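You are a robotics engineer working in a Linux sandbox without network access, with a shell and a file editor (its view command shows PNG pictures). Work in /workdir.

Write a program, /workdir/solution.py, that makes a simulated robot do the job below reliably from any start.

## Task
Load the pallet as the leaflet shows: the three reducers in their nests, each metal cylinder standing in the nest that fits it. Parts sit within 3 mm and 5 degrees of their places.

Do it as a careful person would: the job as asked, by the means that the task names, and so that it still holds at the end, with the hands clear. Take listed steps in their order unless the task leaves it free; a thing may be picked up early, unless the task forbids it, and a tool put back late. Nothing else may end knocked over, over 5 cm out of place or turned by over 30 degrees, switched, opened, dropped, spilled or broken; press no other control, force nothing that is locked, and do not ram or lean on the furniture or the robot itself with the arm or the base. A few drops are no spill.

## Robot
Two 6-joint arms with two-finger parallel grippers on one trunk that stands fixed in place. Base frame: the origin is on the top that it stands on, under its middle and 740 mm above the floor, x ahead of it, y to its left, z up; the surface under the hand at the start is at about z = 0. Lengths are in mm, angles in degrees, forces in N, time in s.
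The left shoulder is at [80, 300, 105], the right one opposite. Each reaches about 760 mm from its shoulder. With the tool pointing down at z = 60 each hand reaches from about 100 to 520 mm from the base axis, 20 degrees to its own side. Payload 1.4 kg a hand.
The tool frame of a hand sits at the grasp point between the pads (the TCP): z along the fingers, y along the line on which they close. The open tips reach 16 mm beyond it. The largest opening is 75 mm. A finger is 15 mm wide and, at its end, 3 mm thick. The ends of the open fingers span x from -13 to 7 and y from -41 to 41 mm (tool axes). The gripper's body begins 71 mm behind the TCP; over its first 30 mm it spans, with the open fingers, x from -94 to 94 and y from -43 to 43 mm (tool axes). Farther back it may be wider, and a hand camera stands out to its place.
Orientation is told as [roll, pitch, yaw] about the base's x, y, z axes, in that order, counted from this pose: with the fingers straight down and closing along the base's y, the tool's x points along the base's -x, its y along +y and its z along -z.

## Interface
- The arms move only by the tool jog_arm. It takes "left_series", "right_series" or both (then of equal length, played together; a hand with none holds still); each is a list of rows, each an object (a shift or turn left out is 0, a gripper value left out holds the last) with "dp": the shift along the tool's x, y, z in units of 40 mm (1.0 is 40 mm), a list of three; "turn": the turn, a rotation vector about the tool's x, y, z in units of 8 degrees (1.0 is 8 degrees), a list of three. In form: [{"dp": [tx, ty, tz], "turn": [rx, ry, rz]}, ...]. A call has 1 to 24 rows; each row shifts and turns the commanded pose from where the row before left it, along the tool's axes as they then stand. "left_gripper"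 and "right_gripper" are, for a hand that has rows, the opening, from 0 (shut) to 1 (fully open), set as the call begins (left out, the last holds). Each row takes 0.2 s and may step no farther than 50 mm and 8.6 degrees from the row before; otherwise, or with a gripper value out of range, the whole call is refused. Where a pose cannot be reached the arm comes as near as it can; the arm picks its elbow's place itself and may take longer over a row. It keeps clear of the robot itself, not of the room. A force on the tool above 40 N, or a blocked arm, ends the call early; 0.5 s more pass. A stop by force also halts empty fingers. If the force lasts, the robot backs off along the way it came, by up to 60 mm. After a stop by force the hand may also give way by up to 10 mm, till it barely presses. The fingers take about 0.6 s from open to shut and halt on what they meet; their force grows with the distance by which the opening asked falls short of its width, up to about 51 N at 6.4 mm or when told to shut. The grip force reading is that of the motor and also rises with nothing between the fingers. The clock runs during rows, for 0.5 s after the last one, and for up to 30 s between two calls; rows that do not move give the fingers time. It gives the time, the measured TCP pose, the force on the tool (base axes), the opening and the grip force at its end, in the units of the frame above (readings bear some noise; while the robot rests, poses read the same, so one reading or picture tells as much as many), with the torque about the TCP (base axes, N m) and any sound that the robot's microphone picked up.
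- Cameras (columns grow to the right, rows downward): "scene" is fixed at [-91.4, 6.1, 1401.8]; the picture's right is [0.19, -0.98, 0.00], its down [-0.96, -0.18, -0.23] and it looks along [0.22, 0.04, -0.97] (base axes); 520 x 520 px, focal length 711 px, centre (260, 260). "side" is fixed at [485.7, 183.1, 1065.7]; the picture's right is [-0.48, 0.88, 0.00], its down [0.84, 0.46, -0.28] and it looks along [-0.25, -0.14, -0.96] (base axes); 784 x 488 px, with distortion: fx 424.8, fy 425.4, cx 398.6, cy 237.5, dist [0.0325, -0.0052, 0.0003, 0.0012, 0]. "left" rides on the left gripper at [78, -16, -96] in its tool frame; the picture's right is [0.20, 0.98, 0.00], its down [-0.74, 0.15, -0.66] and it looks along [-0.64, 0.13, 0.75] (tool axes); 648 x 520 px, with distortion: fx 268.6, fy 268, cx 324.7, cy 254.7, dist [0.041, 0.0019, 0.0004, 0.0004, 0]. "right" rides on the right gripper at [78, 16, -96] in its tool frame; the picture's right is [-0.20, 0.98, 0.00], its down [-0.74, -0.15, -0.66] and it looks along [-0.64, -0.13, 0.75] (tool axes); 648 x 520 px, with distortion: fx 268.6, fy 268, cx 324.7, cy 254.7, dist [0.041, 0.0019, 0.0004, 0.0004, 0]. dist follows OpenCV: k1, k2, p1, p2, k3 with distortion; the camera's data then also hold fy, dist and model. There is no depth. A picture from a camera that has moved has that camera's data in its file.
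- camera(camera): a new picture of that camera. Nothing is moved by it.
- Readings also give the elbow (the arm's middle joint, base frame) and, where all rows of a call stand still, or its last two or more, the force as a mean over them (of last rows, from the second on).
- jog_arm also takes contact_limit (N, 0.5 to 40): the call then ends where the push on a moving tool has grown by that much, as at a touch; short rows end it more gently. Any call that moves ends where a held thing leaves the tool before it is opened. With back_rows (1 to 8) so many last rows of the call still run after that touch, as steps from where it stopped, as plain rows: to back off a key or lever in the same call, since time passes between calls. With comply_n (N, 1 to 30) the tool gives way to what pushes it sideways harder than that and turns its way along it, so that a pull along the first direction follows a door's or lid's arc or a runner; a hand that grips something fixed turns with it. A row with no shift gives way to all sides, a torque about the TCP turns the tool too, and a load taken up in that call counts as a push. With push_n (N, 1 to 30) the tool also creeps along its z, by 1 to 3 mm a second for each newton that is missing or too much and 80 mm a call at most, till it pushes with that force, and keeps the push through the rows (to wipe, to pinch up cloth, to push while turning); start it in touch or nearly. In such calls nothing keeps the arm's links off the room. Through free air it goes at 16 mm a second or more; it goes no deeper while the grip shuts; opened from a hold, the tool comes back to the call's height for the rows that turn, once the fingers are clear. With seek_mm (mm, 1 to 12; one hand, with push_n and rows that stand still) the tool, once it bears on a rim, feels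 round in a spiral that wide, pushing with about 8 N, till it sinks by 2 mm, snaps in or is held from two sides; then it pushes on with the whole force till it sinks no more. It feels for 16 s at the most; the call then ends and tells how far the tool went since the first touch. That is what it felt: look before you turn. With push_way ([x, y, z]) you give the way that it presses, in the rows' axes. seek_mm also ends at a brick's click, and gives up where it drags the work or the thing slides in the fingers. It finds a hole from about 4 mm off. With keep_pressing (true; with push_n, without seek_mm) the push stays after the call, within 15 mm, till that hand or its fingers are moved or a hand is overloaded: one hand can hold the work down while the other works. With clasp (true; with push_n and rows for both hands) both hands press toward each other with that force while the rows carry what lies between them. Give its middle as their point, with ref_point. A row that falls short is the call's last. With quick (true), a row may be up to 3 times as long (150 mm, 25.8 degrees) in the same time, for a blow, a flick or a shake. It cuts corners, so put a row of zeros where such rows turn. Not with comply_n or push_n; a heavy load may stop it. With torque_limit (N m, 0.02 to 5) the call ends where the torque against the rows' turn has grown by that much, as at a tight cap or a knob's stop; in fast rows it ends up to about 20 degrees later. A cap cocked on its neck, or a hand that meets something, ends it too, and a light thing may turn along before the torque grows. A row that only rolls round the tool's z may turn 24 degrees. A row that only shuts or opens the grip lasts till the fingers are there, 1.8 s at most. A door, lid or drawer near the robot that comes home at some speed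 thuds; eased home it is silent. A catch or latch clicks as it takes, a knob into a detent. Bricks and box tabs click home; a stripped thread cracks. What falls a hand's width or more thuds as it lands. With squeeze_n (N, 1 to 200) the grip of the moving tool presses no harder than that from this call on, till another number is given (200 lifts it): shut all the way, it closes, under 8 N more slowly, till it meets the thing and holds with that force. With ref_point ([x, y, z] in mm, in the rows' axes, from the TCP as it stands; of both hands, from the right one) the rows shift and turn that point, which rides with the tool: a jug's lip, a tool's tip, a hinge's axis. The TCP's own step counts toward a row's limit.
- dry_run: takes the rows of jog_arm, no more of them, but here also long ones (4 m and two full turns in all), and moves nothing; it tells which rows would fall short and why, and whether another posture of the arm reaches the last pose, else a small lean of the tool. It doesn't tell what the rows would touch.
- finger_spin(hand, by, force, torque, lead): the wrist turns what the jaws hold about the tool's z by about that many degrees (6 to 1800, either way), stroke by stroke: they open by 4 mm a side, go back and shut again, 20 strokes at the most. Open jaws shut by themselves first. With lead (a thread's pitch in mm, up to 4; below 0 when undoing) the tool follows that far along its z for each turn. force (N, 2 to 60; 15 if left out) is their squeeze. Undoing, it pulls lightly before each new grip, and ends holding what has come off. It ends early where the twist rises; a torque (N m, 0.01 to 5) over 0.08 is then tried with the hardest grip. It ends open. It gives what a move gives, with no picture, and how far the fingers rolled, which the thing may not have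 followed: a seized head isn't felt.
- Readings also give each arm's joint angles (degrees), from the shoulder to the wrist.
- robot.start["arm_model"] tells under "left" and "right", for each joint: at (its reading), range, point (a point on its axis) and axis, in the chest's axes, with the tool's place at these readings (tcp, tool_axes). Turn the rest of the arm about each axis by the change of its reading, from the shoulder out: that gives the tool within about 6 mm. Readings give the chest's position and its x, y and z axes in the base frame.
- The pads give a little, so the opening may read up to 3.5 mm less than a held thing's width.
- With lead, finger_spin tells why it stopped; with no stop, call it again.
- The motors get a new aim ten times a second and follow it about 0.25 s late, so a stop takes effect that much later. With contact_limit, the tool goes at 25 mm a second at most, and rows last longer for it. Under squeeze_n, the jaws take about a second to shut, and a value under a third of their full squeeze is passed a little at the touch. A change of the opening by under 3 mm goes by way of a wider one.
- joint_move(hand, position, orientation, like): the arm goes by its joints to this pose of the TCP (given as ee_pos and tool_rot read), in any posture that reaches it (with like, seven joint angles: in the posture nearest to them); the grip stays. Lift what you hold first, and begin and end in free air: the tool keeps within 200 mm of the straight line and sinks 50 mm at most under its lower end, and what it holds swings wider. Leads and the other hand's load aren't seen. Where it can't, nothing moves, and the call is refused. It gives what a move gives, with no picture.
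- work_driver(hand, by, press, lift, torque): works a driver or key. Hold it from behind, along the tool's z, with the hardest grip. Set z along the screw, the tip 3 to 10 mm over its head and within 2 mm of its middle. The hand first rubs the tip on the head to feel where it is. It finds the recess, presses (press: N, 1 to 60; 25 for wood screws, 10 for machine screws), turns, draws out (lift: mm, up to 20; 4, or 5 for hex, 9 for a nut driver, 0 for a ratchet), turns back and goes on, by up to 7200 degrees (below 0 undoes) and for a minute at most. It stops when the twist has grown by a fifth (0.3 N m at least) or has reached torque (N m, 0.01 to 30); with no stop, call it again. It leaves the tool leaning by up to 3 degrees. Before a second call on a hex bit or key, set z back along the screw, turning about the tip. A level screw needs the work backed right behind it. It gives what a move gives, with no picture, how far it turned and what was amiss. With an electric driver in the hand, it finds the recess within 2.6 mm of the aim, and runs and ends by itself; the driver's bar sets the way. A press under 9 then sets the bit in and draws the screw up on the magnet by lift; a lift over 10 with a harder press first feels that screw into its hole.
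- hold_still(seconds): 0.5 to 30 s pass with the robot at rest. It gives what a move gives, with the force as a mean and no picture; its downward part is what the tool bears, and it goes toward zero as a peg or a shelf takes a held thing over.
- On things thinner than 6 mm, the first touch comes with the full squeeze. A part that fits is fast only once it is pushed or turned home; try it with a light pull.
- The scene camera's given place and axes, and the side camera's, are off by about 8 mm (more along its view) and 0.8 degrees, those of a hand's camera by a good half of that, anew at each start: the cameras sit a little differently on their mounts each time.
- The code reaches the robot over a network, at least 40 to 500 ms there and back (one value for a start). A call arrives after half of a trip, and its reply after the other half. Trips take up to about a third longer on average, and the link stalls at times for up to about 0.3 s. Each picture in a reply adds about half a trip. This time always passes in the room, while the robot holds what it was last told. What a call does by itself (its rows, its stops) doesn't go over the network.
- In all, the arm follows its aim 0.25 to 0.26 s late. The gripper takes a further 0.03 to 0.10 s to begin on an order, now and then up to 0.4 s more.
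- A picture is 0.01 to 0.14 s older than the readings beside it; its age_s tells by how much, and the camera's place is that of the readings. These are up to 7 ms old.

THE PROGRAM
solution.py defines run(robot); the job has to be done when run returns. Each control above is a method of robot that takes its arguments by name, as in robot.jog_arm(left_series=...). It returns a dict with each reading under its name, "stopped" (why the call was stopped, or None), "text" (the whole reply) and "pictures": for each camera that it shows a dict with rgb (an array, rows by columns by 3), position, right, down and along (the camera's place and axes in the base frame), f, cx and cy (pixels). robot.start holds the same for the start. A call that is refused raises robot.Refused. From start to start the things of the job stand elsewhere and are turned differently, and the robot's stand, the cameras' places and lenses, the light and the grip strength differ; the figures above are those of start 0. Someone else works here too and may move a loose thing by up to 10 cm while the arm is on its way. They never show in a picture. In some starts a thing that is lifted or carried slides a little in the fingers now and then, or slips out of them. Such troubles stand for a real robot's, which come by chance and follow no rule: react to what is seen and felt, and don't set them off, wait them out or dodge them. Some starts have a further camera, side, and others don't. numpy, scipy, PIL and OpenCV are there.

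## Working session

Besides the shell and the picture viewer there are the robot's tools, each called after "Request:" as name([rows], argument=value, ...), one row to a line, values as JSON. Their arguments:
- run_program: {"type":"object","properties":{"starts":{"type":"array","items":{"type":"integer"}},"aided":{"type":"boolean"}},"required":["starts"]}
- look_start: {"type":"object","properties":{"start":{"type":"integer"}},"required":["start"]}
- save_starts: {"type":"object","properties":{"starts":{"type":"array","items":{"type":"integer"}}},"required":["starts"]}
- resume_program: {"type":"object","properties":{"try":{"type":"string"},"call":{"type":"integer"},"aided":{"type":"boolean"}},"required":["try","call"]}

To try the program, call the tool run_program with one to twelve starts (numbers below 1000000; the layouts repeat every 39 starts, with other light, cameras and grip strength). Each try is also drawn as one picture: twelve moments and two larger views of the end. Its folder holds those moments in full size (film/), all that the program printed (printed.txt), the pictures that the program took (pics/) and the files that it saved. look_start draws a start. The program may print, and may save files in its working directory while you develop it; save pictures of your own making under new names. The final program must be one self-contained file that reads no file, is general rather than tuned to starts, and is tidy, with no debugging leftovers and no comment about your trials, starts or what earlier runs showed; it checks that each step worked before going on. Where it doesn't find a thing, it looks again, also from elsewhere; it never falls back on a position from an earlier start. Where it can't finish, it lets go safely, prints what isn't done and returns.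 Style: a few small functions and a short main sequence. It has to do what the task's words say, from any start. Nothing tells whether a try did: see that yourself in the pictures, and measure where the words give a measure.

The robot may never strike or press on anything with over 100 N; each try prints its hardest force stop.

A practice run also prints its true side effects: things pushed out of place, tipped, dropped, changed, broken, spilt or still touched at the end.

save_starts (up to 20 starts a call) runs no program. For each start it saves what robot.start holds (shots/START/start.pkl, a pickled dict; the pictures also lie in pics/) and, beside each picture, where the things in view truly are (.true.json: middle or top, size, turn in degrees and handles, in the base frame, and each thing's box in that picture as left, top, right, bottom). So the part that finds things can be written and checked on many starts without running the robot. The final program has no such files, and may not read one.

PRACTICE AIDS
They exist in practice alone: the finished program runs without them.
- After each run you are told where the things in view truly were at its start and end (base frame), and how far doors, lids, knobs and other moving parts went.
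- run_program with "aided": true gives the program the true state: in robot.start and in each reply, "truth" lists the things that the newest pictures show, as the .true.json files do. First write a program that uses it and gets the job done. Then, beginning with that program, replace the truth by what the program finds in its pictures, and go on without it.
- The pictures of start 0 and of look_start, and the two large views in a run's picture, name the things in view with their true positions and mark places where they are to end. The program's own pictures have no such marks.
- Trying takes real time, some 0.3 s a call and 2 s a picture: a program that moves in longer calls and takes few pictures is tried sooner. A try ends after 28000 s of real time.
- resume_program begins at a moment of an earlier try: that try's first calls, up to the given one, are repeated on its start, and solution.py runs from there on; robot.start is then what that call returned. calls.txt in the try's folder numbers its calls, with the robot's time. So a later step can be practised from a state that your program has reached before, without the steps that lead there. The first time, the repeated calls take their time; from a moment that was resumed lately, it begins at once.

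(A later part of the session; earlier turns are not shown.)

```bash
cd /workdir && ls && wc -l src/*.py && cat dev/build.sh
```

```text
dev
pics
runs
shots
solution.py
src
start0
view
  123 src/10_geometry.py
  181 src/20_shapes.py
  144 src/30_view.py
  111 src/40_finding.py
  186 src/50_arm.py
  136 src/60_cell.py
  218 src/70_survey.py
  146 src/80_planning.py
  199 src/85_handling.py
  127 src/90_main.py
 1571 total
cd /workdir; cat src/*.py dev/tail_dev.py > solution.py; python3 -c "import solution"
```

```bash
cd /workdir && cat src/10_geometry.py src/20_shapes.py src/30_view.py
```

```text
"""Loads the pallet as its leaflet shows.

Both hand cameras are first calibrated on the pallet's nests. Each part is then found by its outline and
colour, gripped, lined up over its nest by sight, lowered in and checked. Lengths are in mm, angles in degrees.
"""
from contextlib import suppress
from copy import copy
from dataclasses import dataclass
from functools import partial
from itertools import product

import cv2
import numpy as np
from scipy.ndimage import map_coordinates, maximum_filter
from scipy.optimize import least_squares
from scipy.spatial.distance import cdist
from scipy.spatial.transform import Rotation

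inv, norm = np.linalg.inv, np.linalg.norm


# ---------------------------------------------------------------- poses

def pose(position=(0, 0, 0), turn=(0, 0, 0)):
    """The 4 x 4 pose with this position and rotation vector."""
    result = np.eye(4)
    result[:3, :3] = cv2.Rodrigues(np.radians(np.asarray(turn, float)))[0]
    result[:3, 3] = position
    return result


def flat_pose(x, y, yaw=0.0, z=0.0):
    return pose((x, y, z), (0, 0, yaw))


def rotation_vector(frame):
    return Rotation.from_matrix(frame[:3, :3]).as_rotvec(degrees=True)


def apply(frame, points):
    return np.asarray(points) @ frame[:3, :3].T + frame[:3, 3]


def bearing(vector):
    return np.degrees(np.arctan2(vector[1], vector[0]))


def unit(vectors):
    return vectors / (norm(vectors, axis=-1, keepdims=True) + 1e-9)


def lean(frame):
    """How far a frame's z is from pointing up."""
    return np.degrees(np.arccos(np.clip(frame[2, 2], -1, 1)))


def pointing(position, axis):
    """The pose whose z is this axis and whose y is level."""
    return pose(position, (0, 0, bearing(axis))) @ pose(turn=(0, np.degrees(np.arccos(np.clip(axis[2], -1, 1))), 0))


# ---------------------------------------------------------------- the arms' kinematics

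SIDES = {"left": 1, "right": -1}
FINGERS_DOWN = np.diag([-1.0, 1, -1, 1])
LOWEST = np.array([-148, -88, 2, -88, 2, -118.0])
HIGHEST = np.array([173, 118, 175, 88, 178, 118.0])
SHOULDER_OUT, UPPER_ARM, FOREARM, WRIST_DROP = 20.0, 264.0, (245.0, 60.0), 74.0
WRIST_IN_TOOL = np.array([-44.0, 0, -166.3])


def arm_base(side):
    return np.array([60.0, 300.0 * SIDES[side], 105.0])


def tool_pose(position, yaw, tilt):
    """Fingers down, turned by yaw, and leaning so that they point ahead by tilt."""
    return pose(position, (0, 0, yaw)) @ pose(turn=(0, -tilt, 0)) @ FINGERS_DOWN


def links(side, joints):
    """The frames of shoulder, elbow, forearm's end, wrist and tool."""
    sign = SIDES[side]
    shoulder = pose(arm_base(side), (0, 0, -sign * joints[0])) @ pose((SHOULDER_OUT, 0, 0), (0, joints[1], 0))
    elbow = shoulder @ pose((0, 0, UPPER_ARM), (0, joints[2] - 90, 0))
    forearm = elbow @ pose((FOREARM[0], 0, FOREARM[1]), (0, joints[3] - 90, 0))
    wrist = forearm @ pose((0, 0, -WRIST_DROP), (sign * (joints[4] - 90), 0, 0))
    tool = wrist @ pose(turn=(0, 0, sign * joints[5])) @ FINGERS_DOWN @ pose(-WRIST_IN_TOOL)
    return shoulder, elbow, forearm, wrist, tool


def forward(side, joints):
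    return links(side, joints)[-1]


def inverse(side, tool):
    """The joint angles for a tool pose; they are NaN where it is too far away."""
    sign = SIDES[side]
    wrist = apply(tool, WRIST_IN_TOOL) - arm_base(side)
    swing = bearing(wrist)
    in_plane = flat_pose(0, 0, -swing) @ tool
    pitch, sway = np.arctan2(-in_plane[0, 2], -in_plane[2, 2]), np.degrees(np.arcsin(in_plane[1, 2]))
    roll = bearing((pose(turn=(-sway, 0, 0)) @ pose(turn=(0, -np.degrees(pitch), 0)) @ in_plane @ FINGERS_DOWN)[:, 0])
    out = norm(wrist[:2]) - SHOULDER_OUT + WRIST_DROP * np.sin(pitch)
    up = wrist[2] + WRIST_DROP * np.cos(pitch)
    forearm = np.hypot(*FOREARM)
    cosine = (out ** 2 + up ** 2 - UPPER_ARM ** 2 - forearm ** 2) / (2 * UPPER_ARM * forearm)
    if abs(cosine) > 1:
        return np.full(6, np.nan)
    bend = np.arccos(cosine)
    shoulder = np.degrees(np.arctan2(out, up) - np.arctan2(forearm * np.sin(bend), UPPER_ARM + forearm * cosine))
    elbow = np.degrees(bend + np.arctan2(FOREARM[1], FOREARM[0]))
    return np.array([-sign * swing, shoulder, elbow, np.degrees(pitch) + 180 - shoulder - elbow,
                     90 + sign * sway, sign * roll])


def joint_room(joints):
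    """How far the joints are from their stops and the elbow from being straight; negative if out of reach."""
    if np.isnan(joints).any():
        return -90.0
    return min((joints - LOWEST).min(), (HIGHEST - joints).min(), (joints[2] - 24) / 2)


# ---------------------------------------------------------------- the things of the job
# A tube is (x, y, inner radius, outer radius, bottom, top) in its thing's frame, whose origin is on the table.
# An outline is an array of edge points, each with its place, its tangent and the way out of the material.

UP = np.array([0, 0, 1.0])
PLATE_TOP, NEST_TOP, NEST_BORE, NEST_RADIUS, CHAMFER = 14.0, 32.0, 25.5, 32.9, 2.0
PLATE_LENGTH, PLATE_WIDTH, BAR_WIDTH, BAR_TOP = 382.0, 109.0, 23.7, 32.0
NESTS = {letter: np.array([-116.0 + 82 * i, 8.0, PLATE_TOP]) for i, letter in enumerate("ABCD")}
BAR, YELLOW = np.array([(BAR_WIDTH / 2 - PLATE_LENGTH / 2, y, BAR_TOP) for y in (-45, 0, 45)]), (35, 62)
BARREL = 25.0       # radius of a reducer's narrow end
SIDE_GRIP = 40.0    # the fingers' angle to a part's axis from which on they hold it from the side
LEAFLET_WIDTH, LEAFLET_DEPTH, LEAFLET_HEIGHT, LEAFLET_LEAN = 420.0, 193.0, 265.0, 138.0


@dataclass(frozen=True)
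class Part:
    name: str
    nest: str
    radius: float
    height: float
    rim: float           # how high the rim of its hole is above the plate
    hue: tuple = None    # from, to; None for grey metal
    bore: float = 0.0    # radius of a reducer's hole

    @property
    def opening(self):
        return min(2 * self.radius + 22, OPEN)

    @property
    def body(self):
        """The length of its widest stretch, which for a reducer is the flange, and the height of that one's middle."""
        length = self.height - self.rim if self.bore else self.height
        return length, self.height - length / 2

    def grip(self, tilt):
        """The pose of the tool that holds this part. From above, the finger tips stay clear of the rim when it is
        seated; from the side, they stay clear of the table when it lies; from below, they stay clear of a flange."""
        sine, cosine = np.sin(np.radians(tilt)), np.cos(np.radians(tilt))
        if abs(tilt) < SIDE_GRIP:
            tip = (max(self.rim + (2 if self.bore else 4), self.height - 30) + 6 * abs(sine)) * UP
        elif abs(tilt) < 110:
            past = min(self.radius - 6, 10) / abs(sine)
            tip = (past * sine, 0, self.height - min(self.body[0] / 2, 16) - past * cosine)
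        else:
            tip = (6 * sine, 0, 16 - 6 * abs(sine))
        return tool_pose(tip, 0, tilt) @ pose(-FINGER_TIP)

    def ends_up(self, frame):
        """The poses that look like frame: a cylinder is the same either way round."""
        return [frame] if self.bore else [frame, self.turned_over(frame)]

    def turned_over(self, frame):
        return frame @ pose(2 * self.body[1] * UP, (0, 180, 0))

    def outline(self, eye):
        return silhouette(self.tubes, eye)

    def all_edges(self, eye):
        return silhouette(self.tubes, eye, since=0)

    def rims(self, count=8):
        return np.concatenate([circle(z * UP, self.radius, count=count)[:, 0] for z in (0, self.height)])

    @property
    def tubes(self):
        top, radius, bore = self.height, self.radius, self.bore
        if bore:
            return np.array([(0, 0, bore, BARREL - 1, 0, 1), (0, 0, bore, BARREL, 1, self.rim),
                             (0, 0, bore, radius, self.rim, top - CHAMFER), (0, 0, bore + CHAMFER, radius, top - CHAMFER, top)])
        return np.array([(0, 0, 0, radius - 1, 0, 1), (0, 0, 0, radius, 1, top - 1), (0, 0, 0, radius - 1, top - 1, top)])

    @property
    def seated_tubes(self):
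        x, y, z = NESTS[self.nest]
        return self.tubes + (x, y, 0, 0, z, z)


# In the order of the leaflet's steps; nest A is the one beside the yellow bar.
PARTS = [Part("blue reducer", "A", 29, 31.5, rim=18, hue=(195, 250), bore=20.5),
         Part("red reducer", "B", 29, 31.5, rim=18, hue=(-20, 12), bore=13.0),
         Part("green reducer", "D", 29, 31.5, rim=18, hue=(105, 170), bore=16.5),
         Part("steel cylinder", "A", 20, 58, rim=32),
         Part("copper cylinder", "B", 12.5, 75, rim=32, hue=(10, 32)),
         Part("aluminium cylinder", "C", 25, 70, rim=18),
         Part("brass cylinder", "D", 16, 65, rim=32, hue=(32, 62))]
NEST_TUBES = np.array([(x, y, NEST_BORE + widened, NEST_RADIUS, bottom, top) for x, y, _ in NESTS.values()
                       for widened, bottom, top in ((0, PLATE_TOP, NEST_TOP - CHAMFER),
                                                    (CHAMFER, NEST_TOP - CHAMFER, NEST_TOP))])


def circle(centre, radius, outward=(1, 1), count=48, span=360):
    """A level arc around the x axis' direction; outward gives the way out as (radial, up)."""
    angles = np.radians((np.arange(count) + 0.5) / count * span - span / 2)
    radial = np.c_[np.cos(angles), np.sin(angles), np.zeros(count)]
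    return np.stack([centre + radius * radial, np.cross(UP, radial), outward[0] * radial + outward[1] * UP], 1)


def segment(start, end, outward, count):
    start, end = np.array(start, float), np.array(end, float)
    places = start + (np.arange(count)[:, None] + 0.5) / count * (end - start)
    return np.stack(np.broadcast_arrays(places, unit(end - start), np.array(outward, float)), 1)


def crosses(points, eye, tubes, since=0.0):
    """Which lines from these points to the eye pass through a tube; since < 0 prolongs them behind the points."""
    x, y, inner, outer, bottom, top = np.reshape(tubes, (-1, 6)).T[:, :, None]
    dx, dy, dz = (eye - points).T + 1e-9
    x, y = points[:, 0] - x, points[:, 1] - y
    ends = (bottom - points[:, 2]) / dz, (top - points[:, 2]) / dz
    first, last = np.maximum(np.minimum(*ends), since), np.minimum(np.maximum(*ends), 1)
    nearest = np.clip(-(x * dx + y * dy) / (dx ** 2 + dy ** 2), first, last)
    at_first, at_last, least = (np.hypot(x + t * dx, y + t * dy) for t in (first, last, nearest))
    return ((first < last) & (least < outer) & (np.maximum(at_first, at_last) > inner)).any(0)


def silhouette(tubes, eye, since=-1.0):
    """The edges at which these tubes stand out against the background; with since = 0, all their visible edges."""
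    edges = []
    for x, y, inner, outer, bottom, top in tubes:
        for radius, outward in ((outer, 1), (inner, -1))[:2 if inner else 1]:
            edges += [circle((x, y, bottom), radius, (outward, -1)), circle((x, y, top), radius, (outward, 1))]
        to_eye = eye[:2] - (x, y)
        if norm(to_eye) > outer and top - bottom > 5:
            for turn in np.array([-1, 1]) * np.arccos(outer / norm(to_eye)) + np.radians(bearing(to_eye)):
                out = np.array([np.cos(turn), np.sin(turn), 0])
                edges.append(segment(outer * out + (x, y, bottom), outer * out + (x, y, top), out, int(top - bottom) // 4))
    edges = np.concatenate(edges)
    return edges[~crosses(edges[:, 0] + 0.05 * edges[:, 2], eye, tubes, since)]


def exposed(edges, eye, load):
    """Those of these edges that neither the nests nor the parts in them hide."""
    tubes = np.concatenate([NEST_TUBES] + [part.seated_tubes for part in load])
    return edges[~crosses(edges[:, 0] + 0.05 * edges[:, 2] + 0.1 * UP, eye, tubes)]


def seated_outline(eye, part, load):
    """The outline of what stands out of a part's nest, in the pallet's frame."""
    tubes = part.seated_tubes[-2:] * (1, 1, 0, 1, 1, 1)
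    return exposed(silhouette(tubes, eye), eye, load)


def pallet_outline(eye, load=()):
    """The nests with the reducers in them, the plate's far edges and the bar's foot; the plate is the brighter side."""
    end, half, bar = PLATE_LENGTH / 2, PLATE_WIDTH / 2, BAR_WIDTH - PLATE_LENGTH / 2
    edges = [silhouette(NEST_TUBES, eye)] + [seated_outline(eye, part, []) for part in load if part.bore]
    for y in (-half, half):
        if eye[1] * np.sign(y) < half:
            edges.append(segment((bar, y, PLATE_TOP), (end, y, PLATE_TOP), (0, -np.sign(y), 0), 40))
    if eye[0] < end:
        edges.append(segment((end, -half, PLATE_TOP), (end, half, PLATE_TOP), (-1, 0, 0), 12))
    if eye[0] > bar:
        edges.append(segment((bar, -half, PLATE_TOP), (bar, half, PLATE_TOP), (1, 0, 0), 12))
    return exposed(np.concatenate(edges), eye, load)


# The finger's cross-sections in the tool frame: z, x of its front edge, thickness. Its back edge is straight.
FINGER_BACK, FINGER_TIP, OPEN = 7.7, np.array([2.0, 0, 16]), 75.0
FINGER = np.array([(12.3, -7.2, 1.8), (6.3, -12.9, 2.9), (-3.7, -20.8, 4.6), (-13.7, -27.4, 6.3), (-28.7, -37.7, 12.2),
                   (-52, -68, 24), (-71, -94, 24)])
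GRIPPER_BODY = np.array([(x, y, z) for x in (-94, -60, -25, 10) for y in (-45, -15, 15, 45) for z in (-69, -105)])
# The robot's camera post with its foot, and the arms' feet.
FIXTURES = np.array([(0, 0, 0, 52, 0, 110), (0, 0, 0, 28, 0, 900), (60, 300, 0, 48, 0, 150), (60, -300, 0, 48, 0, 150)])


def finger_corners(width, sign):
    """The four corners of each cross-section of one finger."""
    return np.array([[(x, sign * (width / 2 + y), z) for x in (FINGER_BACK, front) for y in (0, thickness)]
                     for z, front, thickness in FINGER])


def finger_outline(width):
    edges = []
    for sign in (-1, 1):
        corners = finger_corners(width, sign)
        edges.append(segment(corners[0, 0], corners[0, 1], (1, 0, 1), 3))
        for near, far in zip(corners[:4], corners[1:5]):
            edges += [segment(near[1], far[1], (0, sign, 0), 6), segment(near[2], far[2], (0, -sign, 0), 6)]
    return np.concatenate(edges)


# ---------------------------------------------------------------- pictures

@dataclass
class Fit:
    frame: np.ndarray     # the pose at which the outline lies on the picture's edges
    share: float          # how much of the visible outline found its edge
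    count: int            # how many of its points did
    weight: np.ndarray    # information matrix of a small shift and turn of that pose


def camera_pose(picture):
    frame = pose(picture["position"])
    axes = np.array([picture["right"], picture["down"], picture["along"]])
    frame[:3, :3] = Rotation.from_matrix(axes.T).as_matrix()
    return frame


class View:
    """An undistorted picture, the pose of its camera and a mask of what the robot itself hides in it."""

    def __init__(self, picture):
        self.focal = np.array([picture["f"], picture.get("fy", picture["f"])])
        self.centre = np.array([picture["cx"], picture["cy"]])
        matrix = np.array([[self.focal[0], 0, self.centre[0]], [0, self.focal[1], self.centre[1]], [0, 0, 1]])
        distortion = np.array(picture.get("dist", np.zeros(5)), float)
        rgb = np.asarray(picture["rgb"], np.float32)
        self.image = cv2.GaussianBlur(cv2.undistort(rgb, matrix, distortion), (0, 0), 0.6)
        inside = cv2.undistort(np.ones(rgb.shape[:2], np.uint8), matrix, distortion)
        self.hidden = 1 - cv2.erode(inside, np.ones((7, 7)), borderValue=0)
        self.pose = camera_pose(picture)

    @property
    def eye(self):
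        return self.pose[:3, 3]

    def pixels(self, points):
        local = apply(inv(self.pose), points)
        depth = np.maximum(local[..., 2:], 1e-3)
        return np.clip(local[..., :2] / depth * self.focal + self.centre, -1e4, 1e4)

    def sample(self, layer, pixels):
        """The layer's values at the nearest pixels; the picture's border stands for all beyond it."""
        index = np.rint(pixels).astype(int)
        return layer[index[..., 1].clip(0, layer.shape[0] - 1), index[..., 0].clip(0, layer.shape[1] - 1)]

    def shows(self, points):
        return self.sample(self.hidden, self.pixels(points)) == 0

    def hide(self, corners, margin=3):
        """Masks the convex body with these corners."""
        corners = np.reshape(corners, (-1, 3))
        corners = corners[apply(inv(self.pose), corners)[:, 2] > 15]
        if len(corners) > 2:
            hull = cv2.convexHull(self.pixels(corners).astype(np.int32))
            cv2.fillConvexPoly(self.hidden, hull, 1)
            cv2.polylines(self.hidden, [hull], True, 1, 2 * margin + 1)

    def project(self, edges):
        """Pixels and outward normals of an outline given in the base frame."""
        pixels = self.pixels(edges[..., 0, :])
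        along = unit(self.pixels(edges[..., 0, :] + 0.1 * edges[..., 1, :]) - pixels)
        normals = along[..., ::-1] * (-1, 1)
        outward = self.pixels(edges[..., 0, :] + 0.1 * edges[..., 2, :]) - pixels
        return pixels, normals * np.where((outward * normals).sum(-1, keepdims=True) < 0, -1, 1)

    def edge_field(self, blur):
        """Each pixel's edge direction as a doubled angle, near 1 in size on clean edges of any contrast."""
        shade = np.log(self.image + 25)
        gradient = cv2.Sobel(shade, -1, 1, 0, scale=1 / 8) + 1j * cv2.Sobel(shade, -1, 0, 1, scale=1 / 8)
        square = (gradient ** 2).mean(2)
        layers = cv2.GaussianBlur(np.dstack([square.real, square.imag, (abs(gradient) ** 2).mean(2)]), (0, 0), 1)
        field = cv2.GaussianBlur(layers[..., :2] / (layers[..., 2:] + 0.02 ** 2), (0, 0), blur)
        return (field[..., 0] + 1j * field[..., 1]) * (1 - self.hidden)

    def agreement(self, field, edges):
        """For each point of an outline, how well the picture's edges run along it, and whether it is in view."""
        pixels = self.pixels(edges[..., 0, :])
        along = unit(self.pixels(edges[..., 0, :] + edges[..., 1, :]) - pixels)
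        agrees = -(self.sample(field, pixels) * (along[..., 0] - 1j * along[..., 1]) ** 2).real
        return agrees, self.sample(self.hidden, pixels) == 0

    def search(self, outline, frame, pivot, ranges, blur):
        """The pose near frame at which the outline agrees best; ranges lists the shifts and turns about pivot to try."""
        changes = np.stack(np.meshgrid(*ranges), -1).reshape(-1, 6)
        frames = np.array([pivot @ pose(by[:3], by[3:]) @ inv(pivot) @ frame for by in changes])
        edges, field = outline(apply(inv(frame), self.eye)), self.edge_field(blur)
        return frames[np.argmax([self.agreement(field, placed(tried, edges))[0].sum() for tried in frames])]

    def nearest_edges(self, pixels, normals, reach, signed):
        """How far along each normal the best edge lies, and its contrast. Signed edges get brighter outward."""
        steps = np.arange(-reach - 1, reach + 1.1, 0.5)
        across = normals[:, None, None, ::-1] * (-1, 1) * np.arange(-2, 3)[:, None]
        places = pixels[:, None, None] + normals[:, None, None] * steps[:, None, None] + across
        profile = np.stack([map_coordinates(layer, [places[..., 1], places[..., 0]], order=1, mode="nearest").mean(2)
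                            for layer in np.moveaxis(self.image, 2, 0)], -1)
        slope, steps = profile[:, 2:] - profile[:, :-2], steps[1:-1]
        slope = slope.mean(2) if signed else norm(slope, axis=2) / np.sqrt(3)
        peaks = (slope[:, 1:-1] >= slope[:, :-2]) & (slope[:, 1:-1] >= slope[:, 2:])
        best = np.argmax(peaks * slope[:, 1:-1] * np.exp(-(steps[1:-1] / reach) ** 2), 1) + 1
        before, peak, after = (slope[np.arange(len(best)), best + i] for i in (-1, 0, 1))
        shift = np.clip((before - after) / np.minimum(before - 2 * peak + after, -1e-6) / 4, -0.5, 0.5)
        return steps[best] + shift, peak * peaks.any(1)

    def fit(self, outline, frame, doubt, pivot=None, reaches=(6, 4, 3, 2, 2), signed=False, in_front=()):
        """Moves a thing from frame till its outline lies on the picture's edges.

        outline gives the edges for an eye in the thing's frame. doubt tells how far frame may be off, as shifts
        along and turns about the axes of pivot. in_front lists tubes in the base frame that may hide it.
        """
        pivot = frame if pivot is None else pivot
        doubt, change = np.array(doubt, float), np.zeros(6)

        def moved(by):
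            return pivot @ pose(by[:3], by[3:]) @ inv(pivot) @ frame

        for reach in reaches:
            local = outline(apply(inv(moved(change)), self.eye))
            edges = placed(moved(change), local)
            pixels, normals = self.project(edges)
            seen = (self.sample(self.hidden, pixels) == 0) & ~crosses(edges[:, 0], self.eye, in_front)
            if seen.sum() < 12:
                return Fit(frame, 0.0, 0, np.zeros((6, 6)))
            points, pixels, normals = local[seen, 0], pixels[seen], normals[seen]
            offsets, contrast = self.nearest_edges(pixels, normals, reach, signed)
            slopes = np.stack([((self.pixels(apply(moved(change + 0.01 * step), points)) - pixels) * normals).sum(1)
                               for step in np.eye(6)], 1) / 0.01
            step, misses = np.zeros(6), offsets
            for scale in np.geomspace(reach, max(reach / 5, 0.5), 6):
                weights = np.clip((contrast - 2) / 6, 0, 1) / (1 + (misses / scale) ** 2) ** 2 / max(scale, 0.7) ** 2
                weight = slopes.T * weights @ slopes
                step = np.linalg.solve(weight + np.diag(doubt ** -2), slopes.T @ (weights * offsets) - change / doubt ** 2)
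                misses = offsets - slopes @ step
            change += step
        found = (abs(misses) < 0.8) & (contrast > 3)
        share = np.average(found, weights=1 / (cdist(pixels, pixels) < 3).sum(1))
        return Fit(moved(change), share, found.sum(), weight)


def placed(frame, edges):
    result = edges @ frame[:3, :3].T
    result[..., 0, :] += frame[:3, 3]
    return result
```

```bash
cd /workdir && cat src/40_finding.py src/50_arm.py src/60_cell.py
```

```text
# ---------------------------------------------------------------- finding things on the table

CELL = 5.0
TABLE = np.stack(np.meshgrid(np.arange(-60, 760, CELL), np.arange(-800, 800, CELL), 0, indexing="ij"), -1)[:, :, 0]


def sheen(radius, length):
    """Lines along a metal cylinder's side, about its middle and for an eye on its +x side: so its shine runs."""
    end, points = 0.35 * length * UP, circle(0 * UP, radius, count=5, span=130)[:, 0]
    return np.concatenate([segment(point - end, point + end, UP, 3) for point in points])


def sketch(radius, length, bore):
    """The main edges of a round thing about its middle, for an eye on its +x and +z side."""
    end = length / 2 * UP
    edges = [circle(end, radius, count=16), circle(-end, radius, count=8, span=160)]
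    edges += [segment((0, y, 0) - end, (0, y, 0) + end, UP, int(length) // 10) for y in (-radius, radius)]
    return np.concatenate(edges + [circle(end, bore, count=12) if bore else sheen(radius, length)])


def facing(view, middles, axes, vectors):
    """Copies of these vectors, one for each middle, with their z along its axis and with x and z facing the camera."""
    to_eye = view.eye - middles
    z = axes * np.sign((axes * to_eye).sum(1, keepdims=True))
    y = unit(np.cross(z, to_eye))
    turns = np.array([np.cross(y, z), y, z], np.float32)
    return np.moveaxis(np.tensordot(vectors.astype(np.float32), turns, 1), -2, 0)


def edge_score(view, edges, middles, axes=UP, blur=1.0):
    """How well the picture shows this sketch about each middle, from 0 to 1."""
    edges = facing(view, middles, axes, edges[:, :2])
    edges[:, :, 0] += middles[:, None]
    agrees, seen = view.agreement(view.edge_field(blur), edges)
    return np.maximum(agrees.sum(1) / np.maximum(seen.sum(1), 0.7 * seen.shape[1]), 0)


def coloured(view, hue):
    """Which pixels have a clear colour within this range of hues, or none if the range is None."""
    shade, saturation, _ = cv2.split(cv2.cvtColor(view.image + 5, cv2.COLOR_RGB2HSV))
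    if hue is None:
        return saturation < 0.3
    return ((shade - hue[0]) % 360 < hue[1] - hue[0]) & (saturation > 0.35)


def best_match(pattern, yaws):
    """The best score and flat pose of a pattern of (layer over the table, points at which to read it)."""
    matches = []
    for yaw in yaws:
        score = sum(np.roll(layer, -np.rint(shift[:2] / CELL).astype(int), (0, 1))
                    for layer, points in pattern for shift in apply(flat_pose(0, 0, yaw), points))
        matches.append((score.max(), *TABLE.reshape(-1, 3)[score.argmax(), :2], yaw))
    score, *place = max(matches)
    return score, flat_pose(*place)


def guess_pallet(view):
    """Where a picture best shows four nests in a row with the yellow bar at their end; a full match scores 5.5."""
    rings = np.zeros(TABLE.shape[:2], np.float32)
    seen = view.shows(TABLE + NEST_TOP * UP)
    ring = sketch(NEST_RADIUS, NEST_TOP - PLATE_TOP, NEST_BORE + 1)
    rings[seen] = edge_score(view, ring, TABLE[seen] + (NEST_TOP + PLATE_TOP) / 2 * UP)
    yellow = view.sample(coloured(view, YELLOW), view.pixels(TABLE + BAR_TOP * UP)) & seen
    yellow = cv2.blur(maximum_filter(yellow.astype(np.float32), 3), (3, 3))
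    return best_match([(maximum_filter(rings, 3), list(NESTS.values())), (yellow / 2, BAR)], range(0, 360, 3))


def find_leaflet(views):
    """The middle of the leaflet's foot: from all sides its leaning face is bright, and the room around it is dark."""
    pattern, half = [], LEAFLET_WIDTH / 2
    for z, inside, outside in ((0, [], np.linspace(-half, half, 12)), (8, np.linspace(8 - half, half - 8, 12), []),
                               *((z, [8 - half, 0, half - 8], [-8 - half, 8 + half]) for z in (30, 70, 110, 160))):
        pixels = [view.pixels(TABLE + z * UP) for view in views]
        seen = np.array([view.sample(view.hidden, at) == 0 for view, at in zip(views, pixels)])
        shade = np.array([view.sample(np.log(view.image.min(2) + 25), at) for view, at in zip(views, pixels)])
        layer = ((shade - np.log(100)) * seen).sum(0) / (seen.sum(0) + 1)
        x = z * LEAFLET_LEAN / LEAFLET_HEIGHT if z else -8
        pattern += [(sign * layer, [(x, y, z) for y in ys]) for sign, ys in ((1, inside), (-1, outside)) if len(ys)]
    return best_match(pattern, range(-45, 46))[1]


def colour_score(view, part, middles, axes):
    """The share of a part's end and side that has its colour, were its body about each middle."""
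    end = part.body[0] / 2 * UP
    points = [circle(end, (part.radius + part.bore) / 2, count=5)]
    points += [circle(share * end, part.radius, count=2, span=120) for share in (-0.5, 0.4)]
    pixels = view.pixels(facing(view, middles, axes, np.concatenate(points)[:, 0]) + middles[:, None])
    seen = view.sample(view.hidden, pixels) == 0
    return (view.sample(coloured(view, part.hue), pixels) & seen).sum(1) / np.maximum(seen.sum(1), 1)


def likeness(view, part, middles, axes=UP, blur=1.0):
    """How much the picture looks as if this part's body were about each middle, from 0 to 1."""
    axes = np.broadcast_to(axes, middles.shape)
    score = colour_score(view, part, middles, axes)
    likely = score > 0.4
    score[likely] *= edge_score(view, sketch(part.radius, part.body[0], part.bore), middles[likely], axes[likely], blur)
    return score * likely


def evidence(views, part, middles, axes, blur):
    """For each pose of a part's body, its mean likeness in those pictures that show it."""
    total, weights = np.zeros(len(middles)), np.full(len(middles), 0.2)
    for view in views:
        weight = view.sight(middles - 25 * UP)
        weights += weight
        for chunk in np.array_split(np.flatnonzero(weight), len(middles) // 40000 + 1):
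            total[chunk] += weight[chunk] * likeness(view, part, middles[chunk], axes[chunk], blur)
    return total / weights


# ---------------------------------------------------------------- moving an arm

FRICTION = np.array([0.45, 1.25, 1.2, 1.35, 1.2, 1.2])    # how far each joint trails its command
MOST_LAG, ROW_SHIFT, ROW_TURN = 5.0, 30.0, 5.5


def balls(points, radius):
    return np.insert(np.reshape(points, (-1, 3)), 3, radius, axis=1)


class Trouble(Exception):
    """A step did not go as it should."""


class Arm:
    """One arm. Joint angles here are the true ones, that is the readings plus their calibrated offsets."""

    def __init__(self, robot, side):
        self.robot, self.side = robot, side
        self.offsets = np.zeros(6)
        self.lag = np.array([-FRICTION, FRICTION])    # command minus reading, after moving down and up
        self.empty_lag = self.lag
        self.read(robot.start)
        self.command = self.readings
        self.given_mount = inv(self.tool) @ camera_pose(robot.start["pictures"][side])
        self.mount = self.given_mount
        self.part = self.held = None                  # what it holds, and the pose of that in the tool frame
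        self.first_view = HandView(robot.start["pictures"][side], self)

    @property
    def joints(self):
        return self.readings + self.offsets

    @property
    def tool(self):
        return forward(self.side, self.joints)

    def read(self, reply):
        tool = pose(reply[self.side + "_ee_pos"])
        tool[:3, :3] = Rotation.from_euler("xyz", reply[self.side + "_tool_rot"], degrees=True).as_matrix()
        self.readings = inverse(self.side, tool @ FINGERS_DOWN)
        self.opening = reply[self.side + "_grip_width"]

    def holds(self, part):
        return 2 * (BARREL if part.bore else part.radius) - 5 < self.opening < 2 * part.radius + 2

    def release(self):
        """Forgets the held part, and gives it."""
        part, self.part, self.lag = self.part, None, self.empty_lag
        return part

    def series(self, commands):
        """The rows that lead from the commanded pose through these joint readings."""
        tools = [forward(self.side, joints) for joints in [self.command, *commands]]
        steps = [inv(before) @ after for before, after in zip(tools, tools[1:])]
        return {self.side + "_series": [{"dp": (step[:3, 3] / 40).tolist(), "turn": (rotation_vector(step) / 8).tolist()}
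                                        for step in steps]}

    def allows(self, poses):
        """Whether the arm would pass through these joint angles without shying away from the robot's body."""
        return "would fall short" not in self.robot.dry_run(**self.series(np.array(poses) - self.offsets))["text"]

    def rows_needed(self, start, goal):
        tools = [forward(self.side, joints) for joints in np.linspace(start, goal, 4)]
        steps = [inv(before) @ after for before, after in zip(tools, tools[1:])]
        return 3 * max(max(norm(step[:3, 3]) / ROW_SHIFT, norm(rotation_vector(step)) / ROW_TURN) for step in steps)

    def send(self, commands, **more):
        """One call with a row for each of these joint readings; gives why it was stopped, if it was."""
        reply = self.robot.jog_arm(**self.series(commands), **more)
        self.command = commands[-1]
        self.read(reply)
        stopped = reply["stopped"] or ("out of reach" in reply["text"] and "stopped short of its goal")
        if stopped:
            self.command_present_pose()
        return stopped

    def jog(self, commands):
        """Commands these joint readings, one row each where a row can step that far."""
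        commands = list(np.clip(commands, LOWEST, HIGHEST))
        commands = [row for pair in zip([self.command] + commands, commands)
                    for row in np.linspace(*pair, int(self.rows_needed(*pair) / 1.4) + 2)[1:]]
        for first in range(0, len(commands), 24):
            stopped = self.send(commands[first:first + 24])
            if self.part and not self.holds(self.part):
                raise Trouble(f"the {self.part.name} slipped out of the fingers")
            if stopped:
                raise Trouble(f"the {self.side} arm was {stopped}")

    def command_present_pose(self):
        """After a stop the commanded pose is unknown, so it is set anew."""
        self.command = self.readings + self.lag.mean(0)
        tool = forward(self.side, self.command)
        angles = Rotation.from_matrix((tool @ FINGERS_DOWN)[:3, :3]).as_euler("xyz", degrees=True)
        with suppress(self.robot.Refused):
            self.read(self.robot.joint_move(hand=self.side, position=tool[:3, 3].tolist(), orientation=angles.tolist(),
                                            like=np.insert(self.readings, 2, 0).tolist()))

    def set_opening(self, opening):
        self.send([self.command], **{self.side + "_gripper": min(opening / OPEN, 1)})

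    def move(self, joints, pace=1.0, free=True):
        """Goes to these joint angles, leading each joint by its lag; in free air it learns the lags from its miss."""
        if self.room(joints) < 0:
            raise Trouble(f"a pose is out of the {self.side} arm's reach")
        start, goal = self.readings, joints - self.offsets
        way = goal - start
        rising, moving, each = (way > 0).astype(int), np.tanh(abs(way) / 0.1), np.arange(6)
        rest = self.lag.mean(0)
        lead = rest + (self.lag[rising, each] - rest) * moving
        shares = np.linspace(0, 1, int(self.rows_needed(start, goal) / pace) + 3)[1:]
        self.jog([start + lead + way * share for share in shares] + [goal + lead, goal + rest])
        miss = np.clip(goal - self.readings, -2, 2) * moving * free
        self.lag[rising, each] += 0.9 * miss
        self.lag[1 - rising, each] += 0.3 * miss * (abs(way) > 0.5)
        self.lag = self.lag.clip(-MOST_LAG, MOST_LAG)

    def reach(self, joints, tolerance, pace=0.5):
        """Moves to these joint angles, and again while the tool misses its place by more than tolerance."""
        for _ in range(3):
            self.move(joints, pace)
            if norm((self.tool - forward(self.side, joints))[:3, 3]) < tolerance:
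                break

    def room(self, joints):
        return joint_room(joints - self.offsets)

    def raised(self, tool, height):
        """The joint angles for the tool that much higher, leaning outward as far as it must to get there."""
        position = tool[:3, 3]
        axis = unit(np.cross(position - arm_base(self.side), UP))
        for angle in range(0, 30, 4):
            joints = inverse(self.side, pose(position + height * UP, angle * axis) @ pose(-position) @ tool)
            if self.room(joints) > 3:
                break
        return joints

    def look(self):
        picture = self.robot.camera(camera=self.side)["pictures"][self.side]
        self.readings = inverse(self.side, camera_pose(picture) @ inv(self.given_mount))
        return HandView(picture, self)

    def sight(self, joints, points):
        """How well the camera would see these points from there, from 0 to 1."""
        view = copy(self.first_view)
        view.pose = forward(self.side, joints) @ self.mount
        return view.sight(points)

    def spheres(self, joints, opening, loaded=True):
        """Centres and radii of spheres that fill forearm, hand and what that holds."""
        _, elbow, forearm, wrist, tool = links(self.side, joints)
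        fingers = np.concatenate([finger_corners(opening, sign) for sign in (-1, 1)])
        hand = np.concatenate([np.linspace(fingers[:, :2], fingers[:, 2:], 5).reshape(-1, 3),
                               [(x, y * (opening / 2 + 1), FINGER_TIP[2]) for x in (-4, FINGER_BACK) for y in (-1, 1)]])
        if self.part and loaded:
            hand = np.concatenate([hand, apply(self.held, self.part.rims())])
        stalk = np.linspace(self.mount[:3, 3], (-44, 0, -125), 4)
        return np.concatenate([balls(np.linspace(elbow[:3, 3], forearm[:3, 3], 5), 50),
                               balls(apply(wrist, [(0, 0, 0), (45, 0, 0)]), 45),
                               balls(apply(tool, stalk), (22, 15, 15, 40)),
                               balls(apply(tool, GRIPPER_BODY), 8), balls(apply(tool, hand), 0)])


class HandView(View):
    def __init__(self, picture, arm):
        super().__init__(picture)
        self.arm, self.readings, self.opening, self.border = arm, arm.readings, arm.opening, self.hidden
        self.update()

    def update(self):
        """Places the camera, and masks the gripper, by the arm's present calibration."""
        self.tool = forward(self.arm.side, self.readings + self.arm.offsets)
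        self.pose, self.hidden = self.tool @ self.arm.mount, self.border.copy()
        for sign in (-1, 1):
            corners = apply(self.tool, finger_corners(self.opening, sign))
            for section in range(len(corners) - 1):
                self.hide(corners[section:section + 2])
        self.hide(apply(self.tool, GRIPPER_BODY))

    def sight(self, points):
        """How well the picture shows what stands at these points, from 0 to 1."""
        whole = self.shows(points[:, None] + [(0, 0, 60), (20, 0, 0), (-20, 0, 0), (0, 20, 0), (0, -20, 0)]).all(1)
        free = ~crosses(points + 20 * UP, self.eye, FIXTURES)
        return whole * free * np.clip((750 - norm(points - self.eye, axis=1)) / 520, 0, 1) ** 2


# ---------------------------------------------------------------- the workplace, and ways through it

PARKED = np.array([0, -42, 85, 78, 90, 0.0])
# Shoulder, elbow and wrist angles that hold the hand high, from near the arm's foot to far out.
FOLDED, HALFWAY, UNFOLDED = np.array([(-35, 110, 79.0), (-3, 94, 76), (26, 65, 70)])
SAFE_GAP = 20.0


def tucked(joints):
    return np.r_[joints[0], FOLDED, 90, joints[5]]


def box_gaps(points, frame, low, high):
    local = apply(inv(frame), points)
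    return np.maximum(low - local, local - high).max(1)


class Cell:
    """The two arms and what is known of the things around them."""

    def __init__(self, robot):
        self.robot = robot
        self.arms = [Arm(robot, side) for side in SIDES]
        self.parked_spheres = {arm: arm.spheres(PARKED, OPEN) for arm in self.arms}
        self.pallet = self.leaflet = None
        self.places = {}     # the pose of each part that is not in a hand
        self.seated = []
        self.setbacks = 0    # troubles with the part in hand; the more, the more the grips are varied
        self.widths = dict.fromkeys(SIDES, 450.0)    # how far to either side the room is known to be free
        self.random = np.random.default_rng(0)

    def other(self, arm):
        return self.arms[self.arms[0] is arm]

    def nearest_arm(self, point):
        return self.arms[int(point[1] < 0)]

    def seat(self, part):
        return self.pallet @ pose(NESTS[part.nest])

    def own_nest(self, part):
        """A part, its nest and what is in that."""
        return [part, part.nest, *(other for other in self.seated if other.nest == part.nest)]

    def note(self, part, frame):
        self.places[part] = frame
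        side = self.nearest_arm(frame[:3, 3]).side
        self.widths[side] = max(self.widths[side], abs(frame[1, 3]) + 130)

    def tubes(self, but=()):
        """Upright tubes around the parts and nests."""
        tubes = []
        for part, frame in self.places.items():
            if part not in but:
                rims = apply(frame, part.rims())
                middle = rims.mean(0)[:2]
                radius = norm(rims[:, :2] - middle, axis=1).max()
                tubes.append((*middle, part.bore * (lean(frame) < 5), radius, rims[:, 2].min(), rims[:, 2].max()))
        if self.pallet is not None:
            tubes += [(*apply(self.pallet, nest)[:2], NEST_BORE, NEST_RADIUS, PLATE_TOP, NEST_TOP)
                      for letter, nest in NESTS.items() if letter not in but]
        return np.reshape(tubes, (-1, 6))

    def gaps(self, spheres, but=()):
        """How far each sphere is from the nearest thing that stands in the room."""
        points, gaps = spheres[:, :3], []
        for x, y, inner, outer, _, top in np.concatenate([FIXTURES, self.tubes(but)]):
            distance = np.hypot(points[:, 0] - x, points[:, 1] - y)
            gaps.append(np.maximum(np.maximum(distance - outer, (inner or -outer) - distance), points[:, 2] - top))
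        if self.pallet is not None:
            low = (-PLATE_LENGTH / 2, -PLATE_WIDTH / 2, -99)
            gaps += [box_gaps(points, self.pallet, low, (x, PLATE_WIDTH / 2, z))
                     for x, z in ((PLATE_LENGTH / 2, PLATE_TOP), (BAR_WIDTH - PLATE_LENGTH / 2, BAR_TOP))]
        if self.leaflet is not None:
            half = LEAFLET_WIDTH / 2
            face = apply(inv(self.leaflet), points) @ unit(np.array([-LEAFLET_HEIGHT, 0, LEAFLET_LEAN]))
            box = box_gaps(points, self.leaflet, (0, -half, -99), (LEAFLET_DEPTH, half, LEAFLET_HEIGHT))
            gaps.append(np.maximum(face, box) - 5)
        return np.min(gaps, 0) - spheres[:, 3]

    def to_walls(self, points):
        return np.minimum(self.widths["left"] - points[:, 1], self.widths["right"] + points[:, 1])

    def clearance(self, arm, joints, opening=OPEN, but=(), loaded=True):
        """The least gap between the arm and anything else, the other arm being parked; the table may be a little nearer."""
        spheres = arm.spheres(joints, opening, loaded)
        other = self.parked_spheres[self.other(arm)]
        apart = cdist(spheres[:, :3], other[:, :3]) - spheres[:, 3:] - other[:, 3] - 45
        wall = self.to_walls(spheres) - spheres[:, 3]
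        height = (spheres[:, 2] - spheres[:, 3]).min()
        return min(self.gaps(spheres, but).min(), apart.min(), wall.min(), height + 5 * (height > 2))

    def travel(self, arm, goal):
        """Takes the raised hand to these joint angles; where the direct way is tight, it folds in first."""
        start = arm.joints

        def way(stops):
            return np.concatenate([np.linspace(*pair, 9)[1:] for pair in zip([start] + stops, stops)])

        routes = [[goal], [tucked(start), goal], [tucked(goal), goal], [tucked(start), tucked(goal), goal]]
        gaps = [min(SAFE_GAP, *(self.clearance(arm, joints, arm.opening) for joints in way(stops))) for stops in routes]
        routes = [routes[index] for index in np.argsort(np.array([1, 2, 2, 3]) - gaps) if gaps[index] >= 0]
        if not routes:
            raise Trouble(f"the {arm.side} arm has no free way")
        for joints in next((stops for stops in routes if arm.allows(way(stops))), routes[0]):
            arm.move(joints)

    def park(self, arm):
        if abs(arm.joints - PARKED).max() > 8:
            self.travel(arm, PARKED)

    def look_around(self, arm, points, count, choice=300):
        """Pictures from those of many high poses that together show these points best."""
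        self.park(self.other(arm))
        farthest, outward = (HALFWAY, -15) if self.leaflet is None else (UNFOLDED, -70)
        draws = self.random.uniform((outward, 0, 60, -105), (70, 1, 120, 105), (choice, 4))
        poses = [np.r_[swing, FOLDED + (farthest - FOLDED) * out, sway, roll] for swing, out, sway, roll in draws]
        poses = [joints for joints in poses if self.clearance(arm, joints) > SAFE_GAP]
        sights = np.array([arm.sight(joints, points) for joints in poses])
        chosen, unseen = [], np.ones(len(points))
        for _ in range(count):
            best = np.argmax(sights @ unseen)
            chosen.append(poses[best])
            unseen *= 1 - 0.7 * sights[best]
            sights[best] = 0
        views = []
        while chosen:
            self.travel(arm, chosen.pop(np.argmin(norm(np.array(chosen) - arm.joints, axis=1))))
            views.append(arm.look())
        return views

    def fixed_views(self):
        return [View(self.robot.camera(camera=name)["pictures"][name])
                for name in self.robot.start["pictures"] if name not in SIDES]
```

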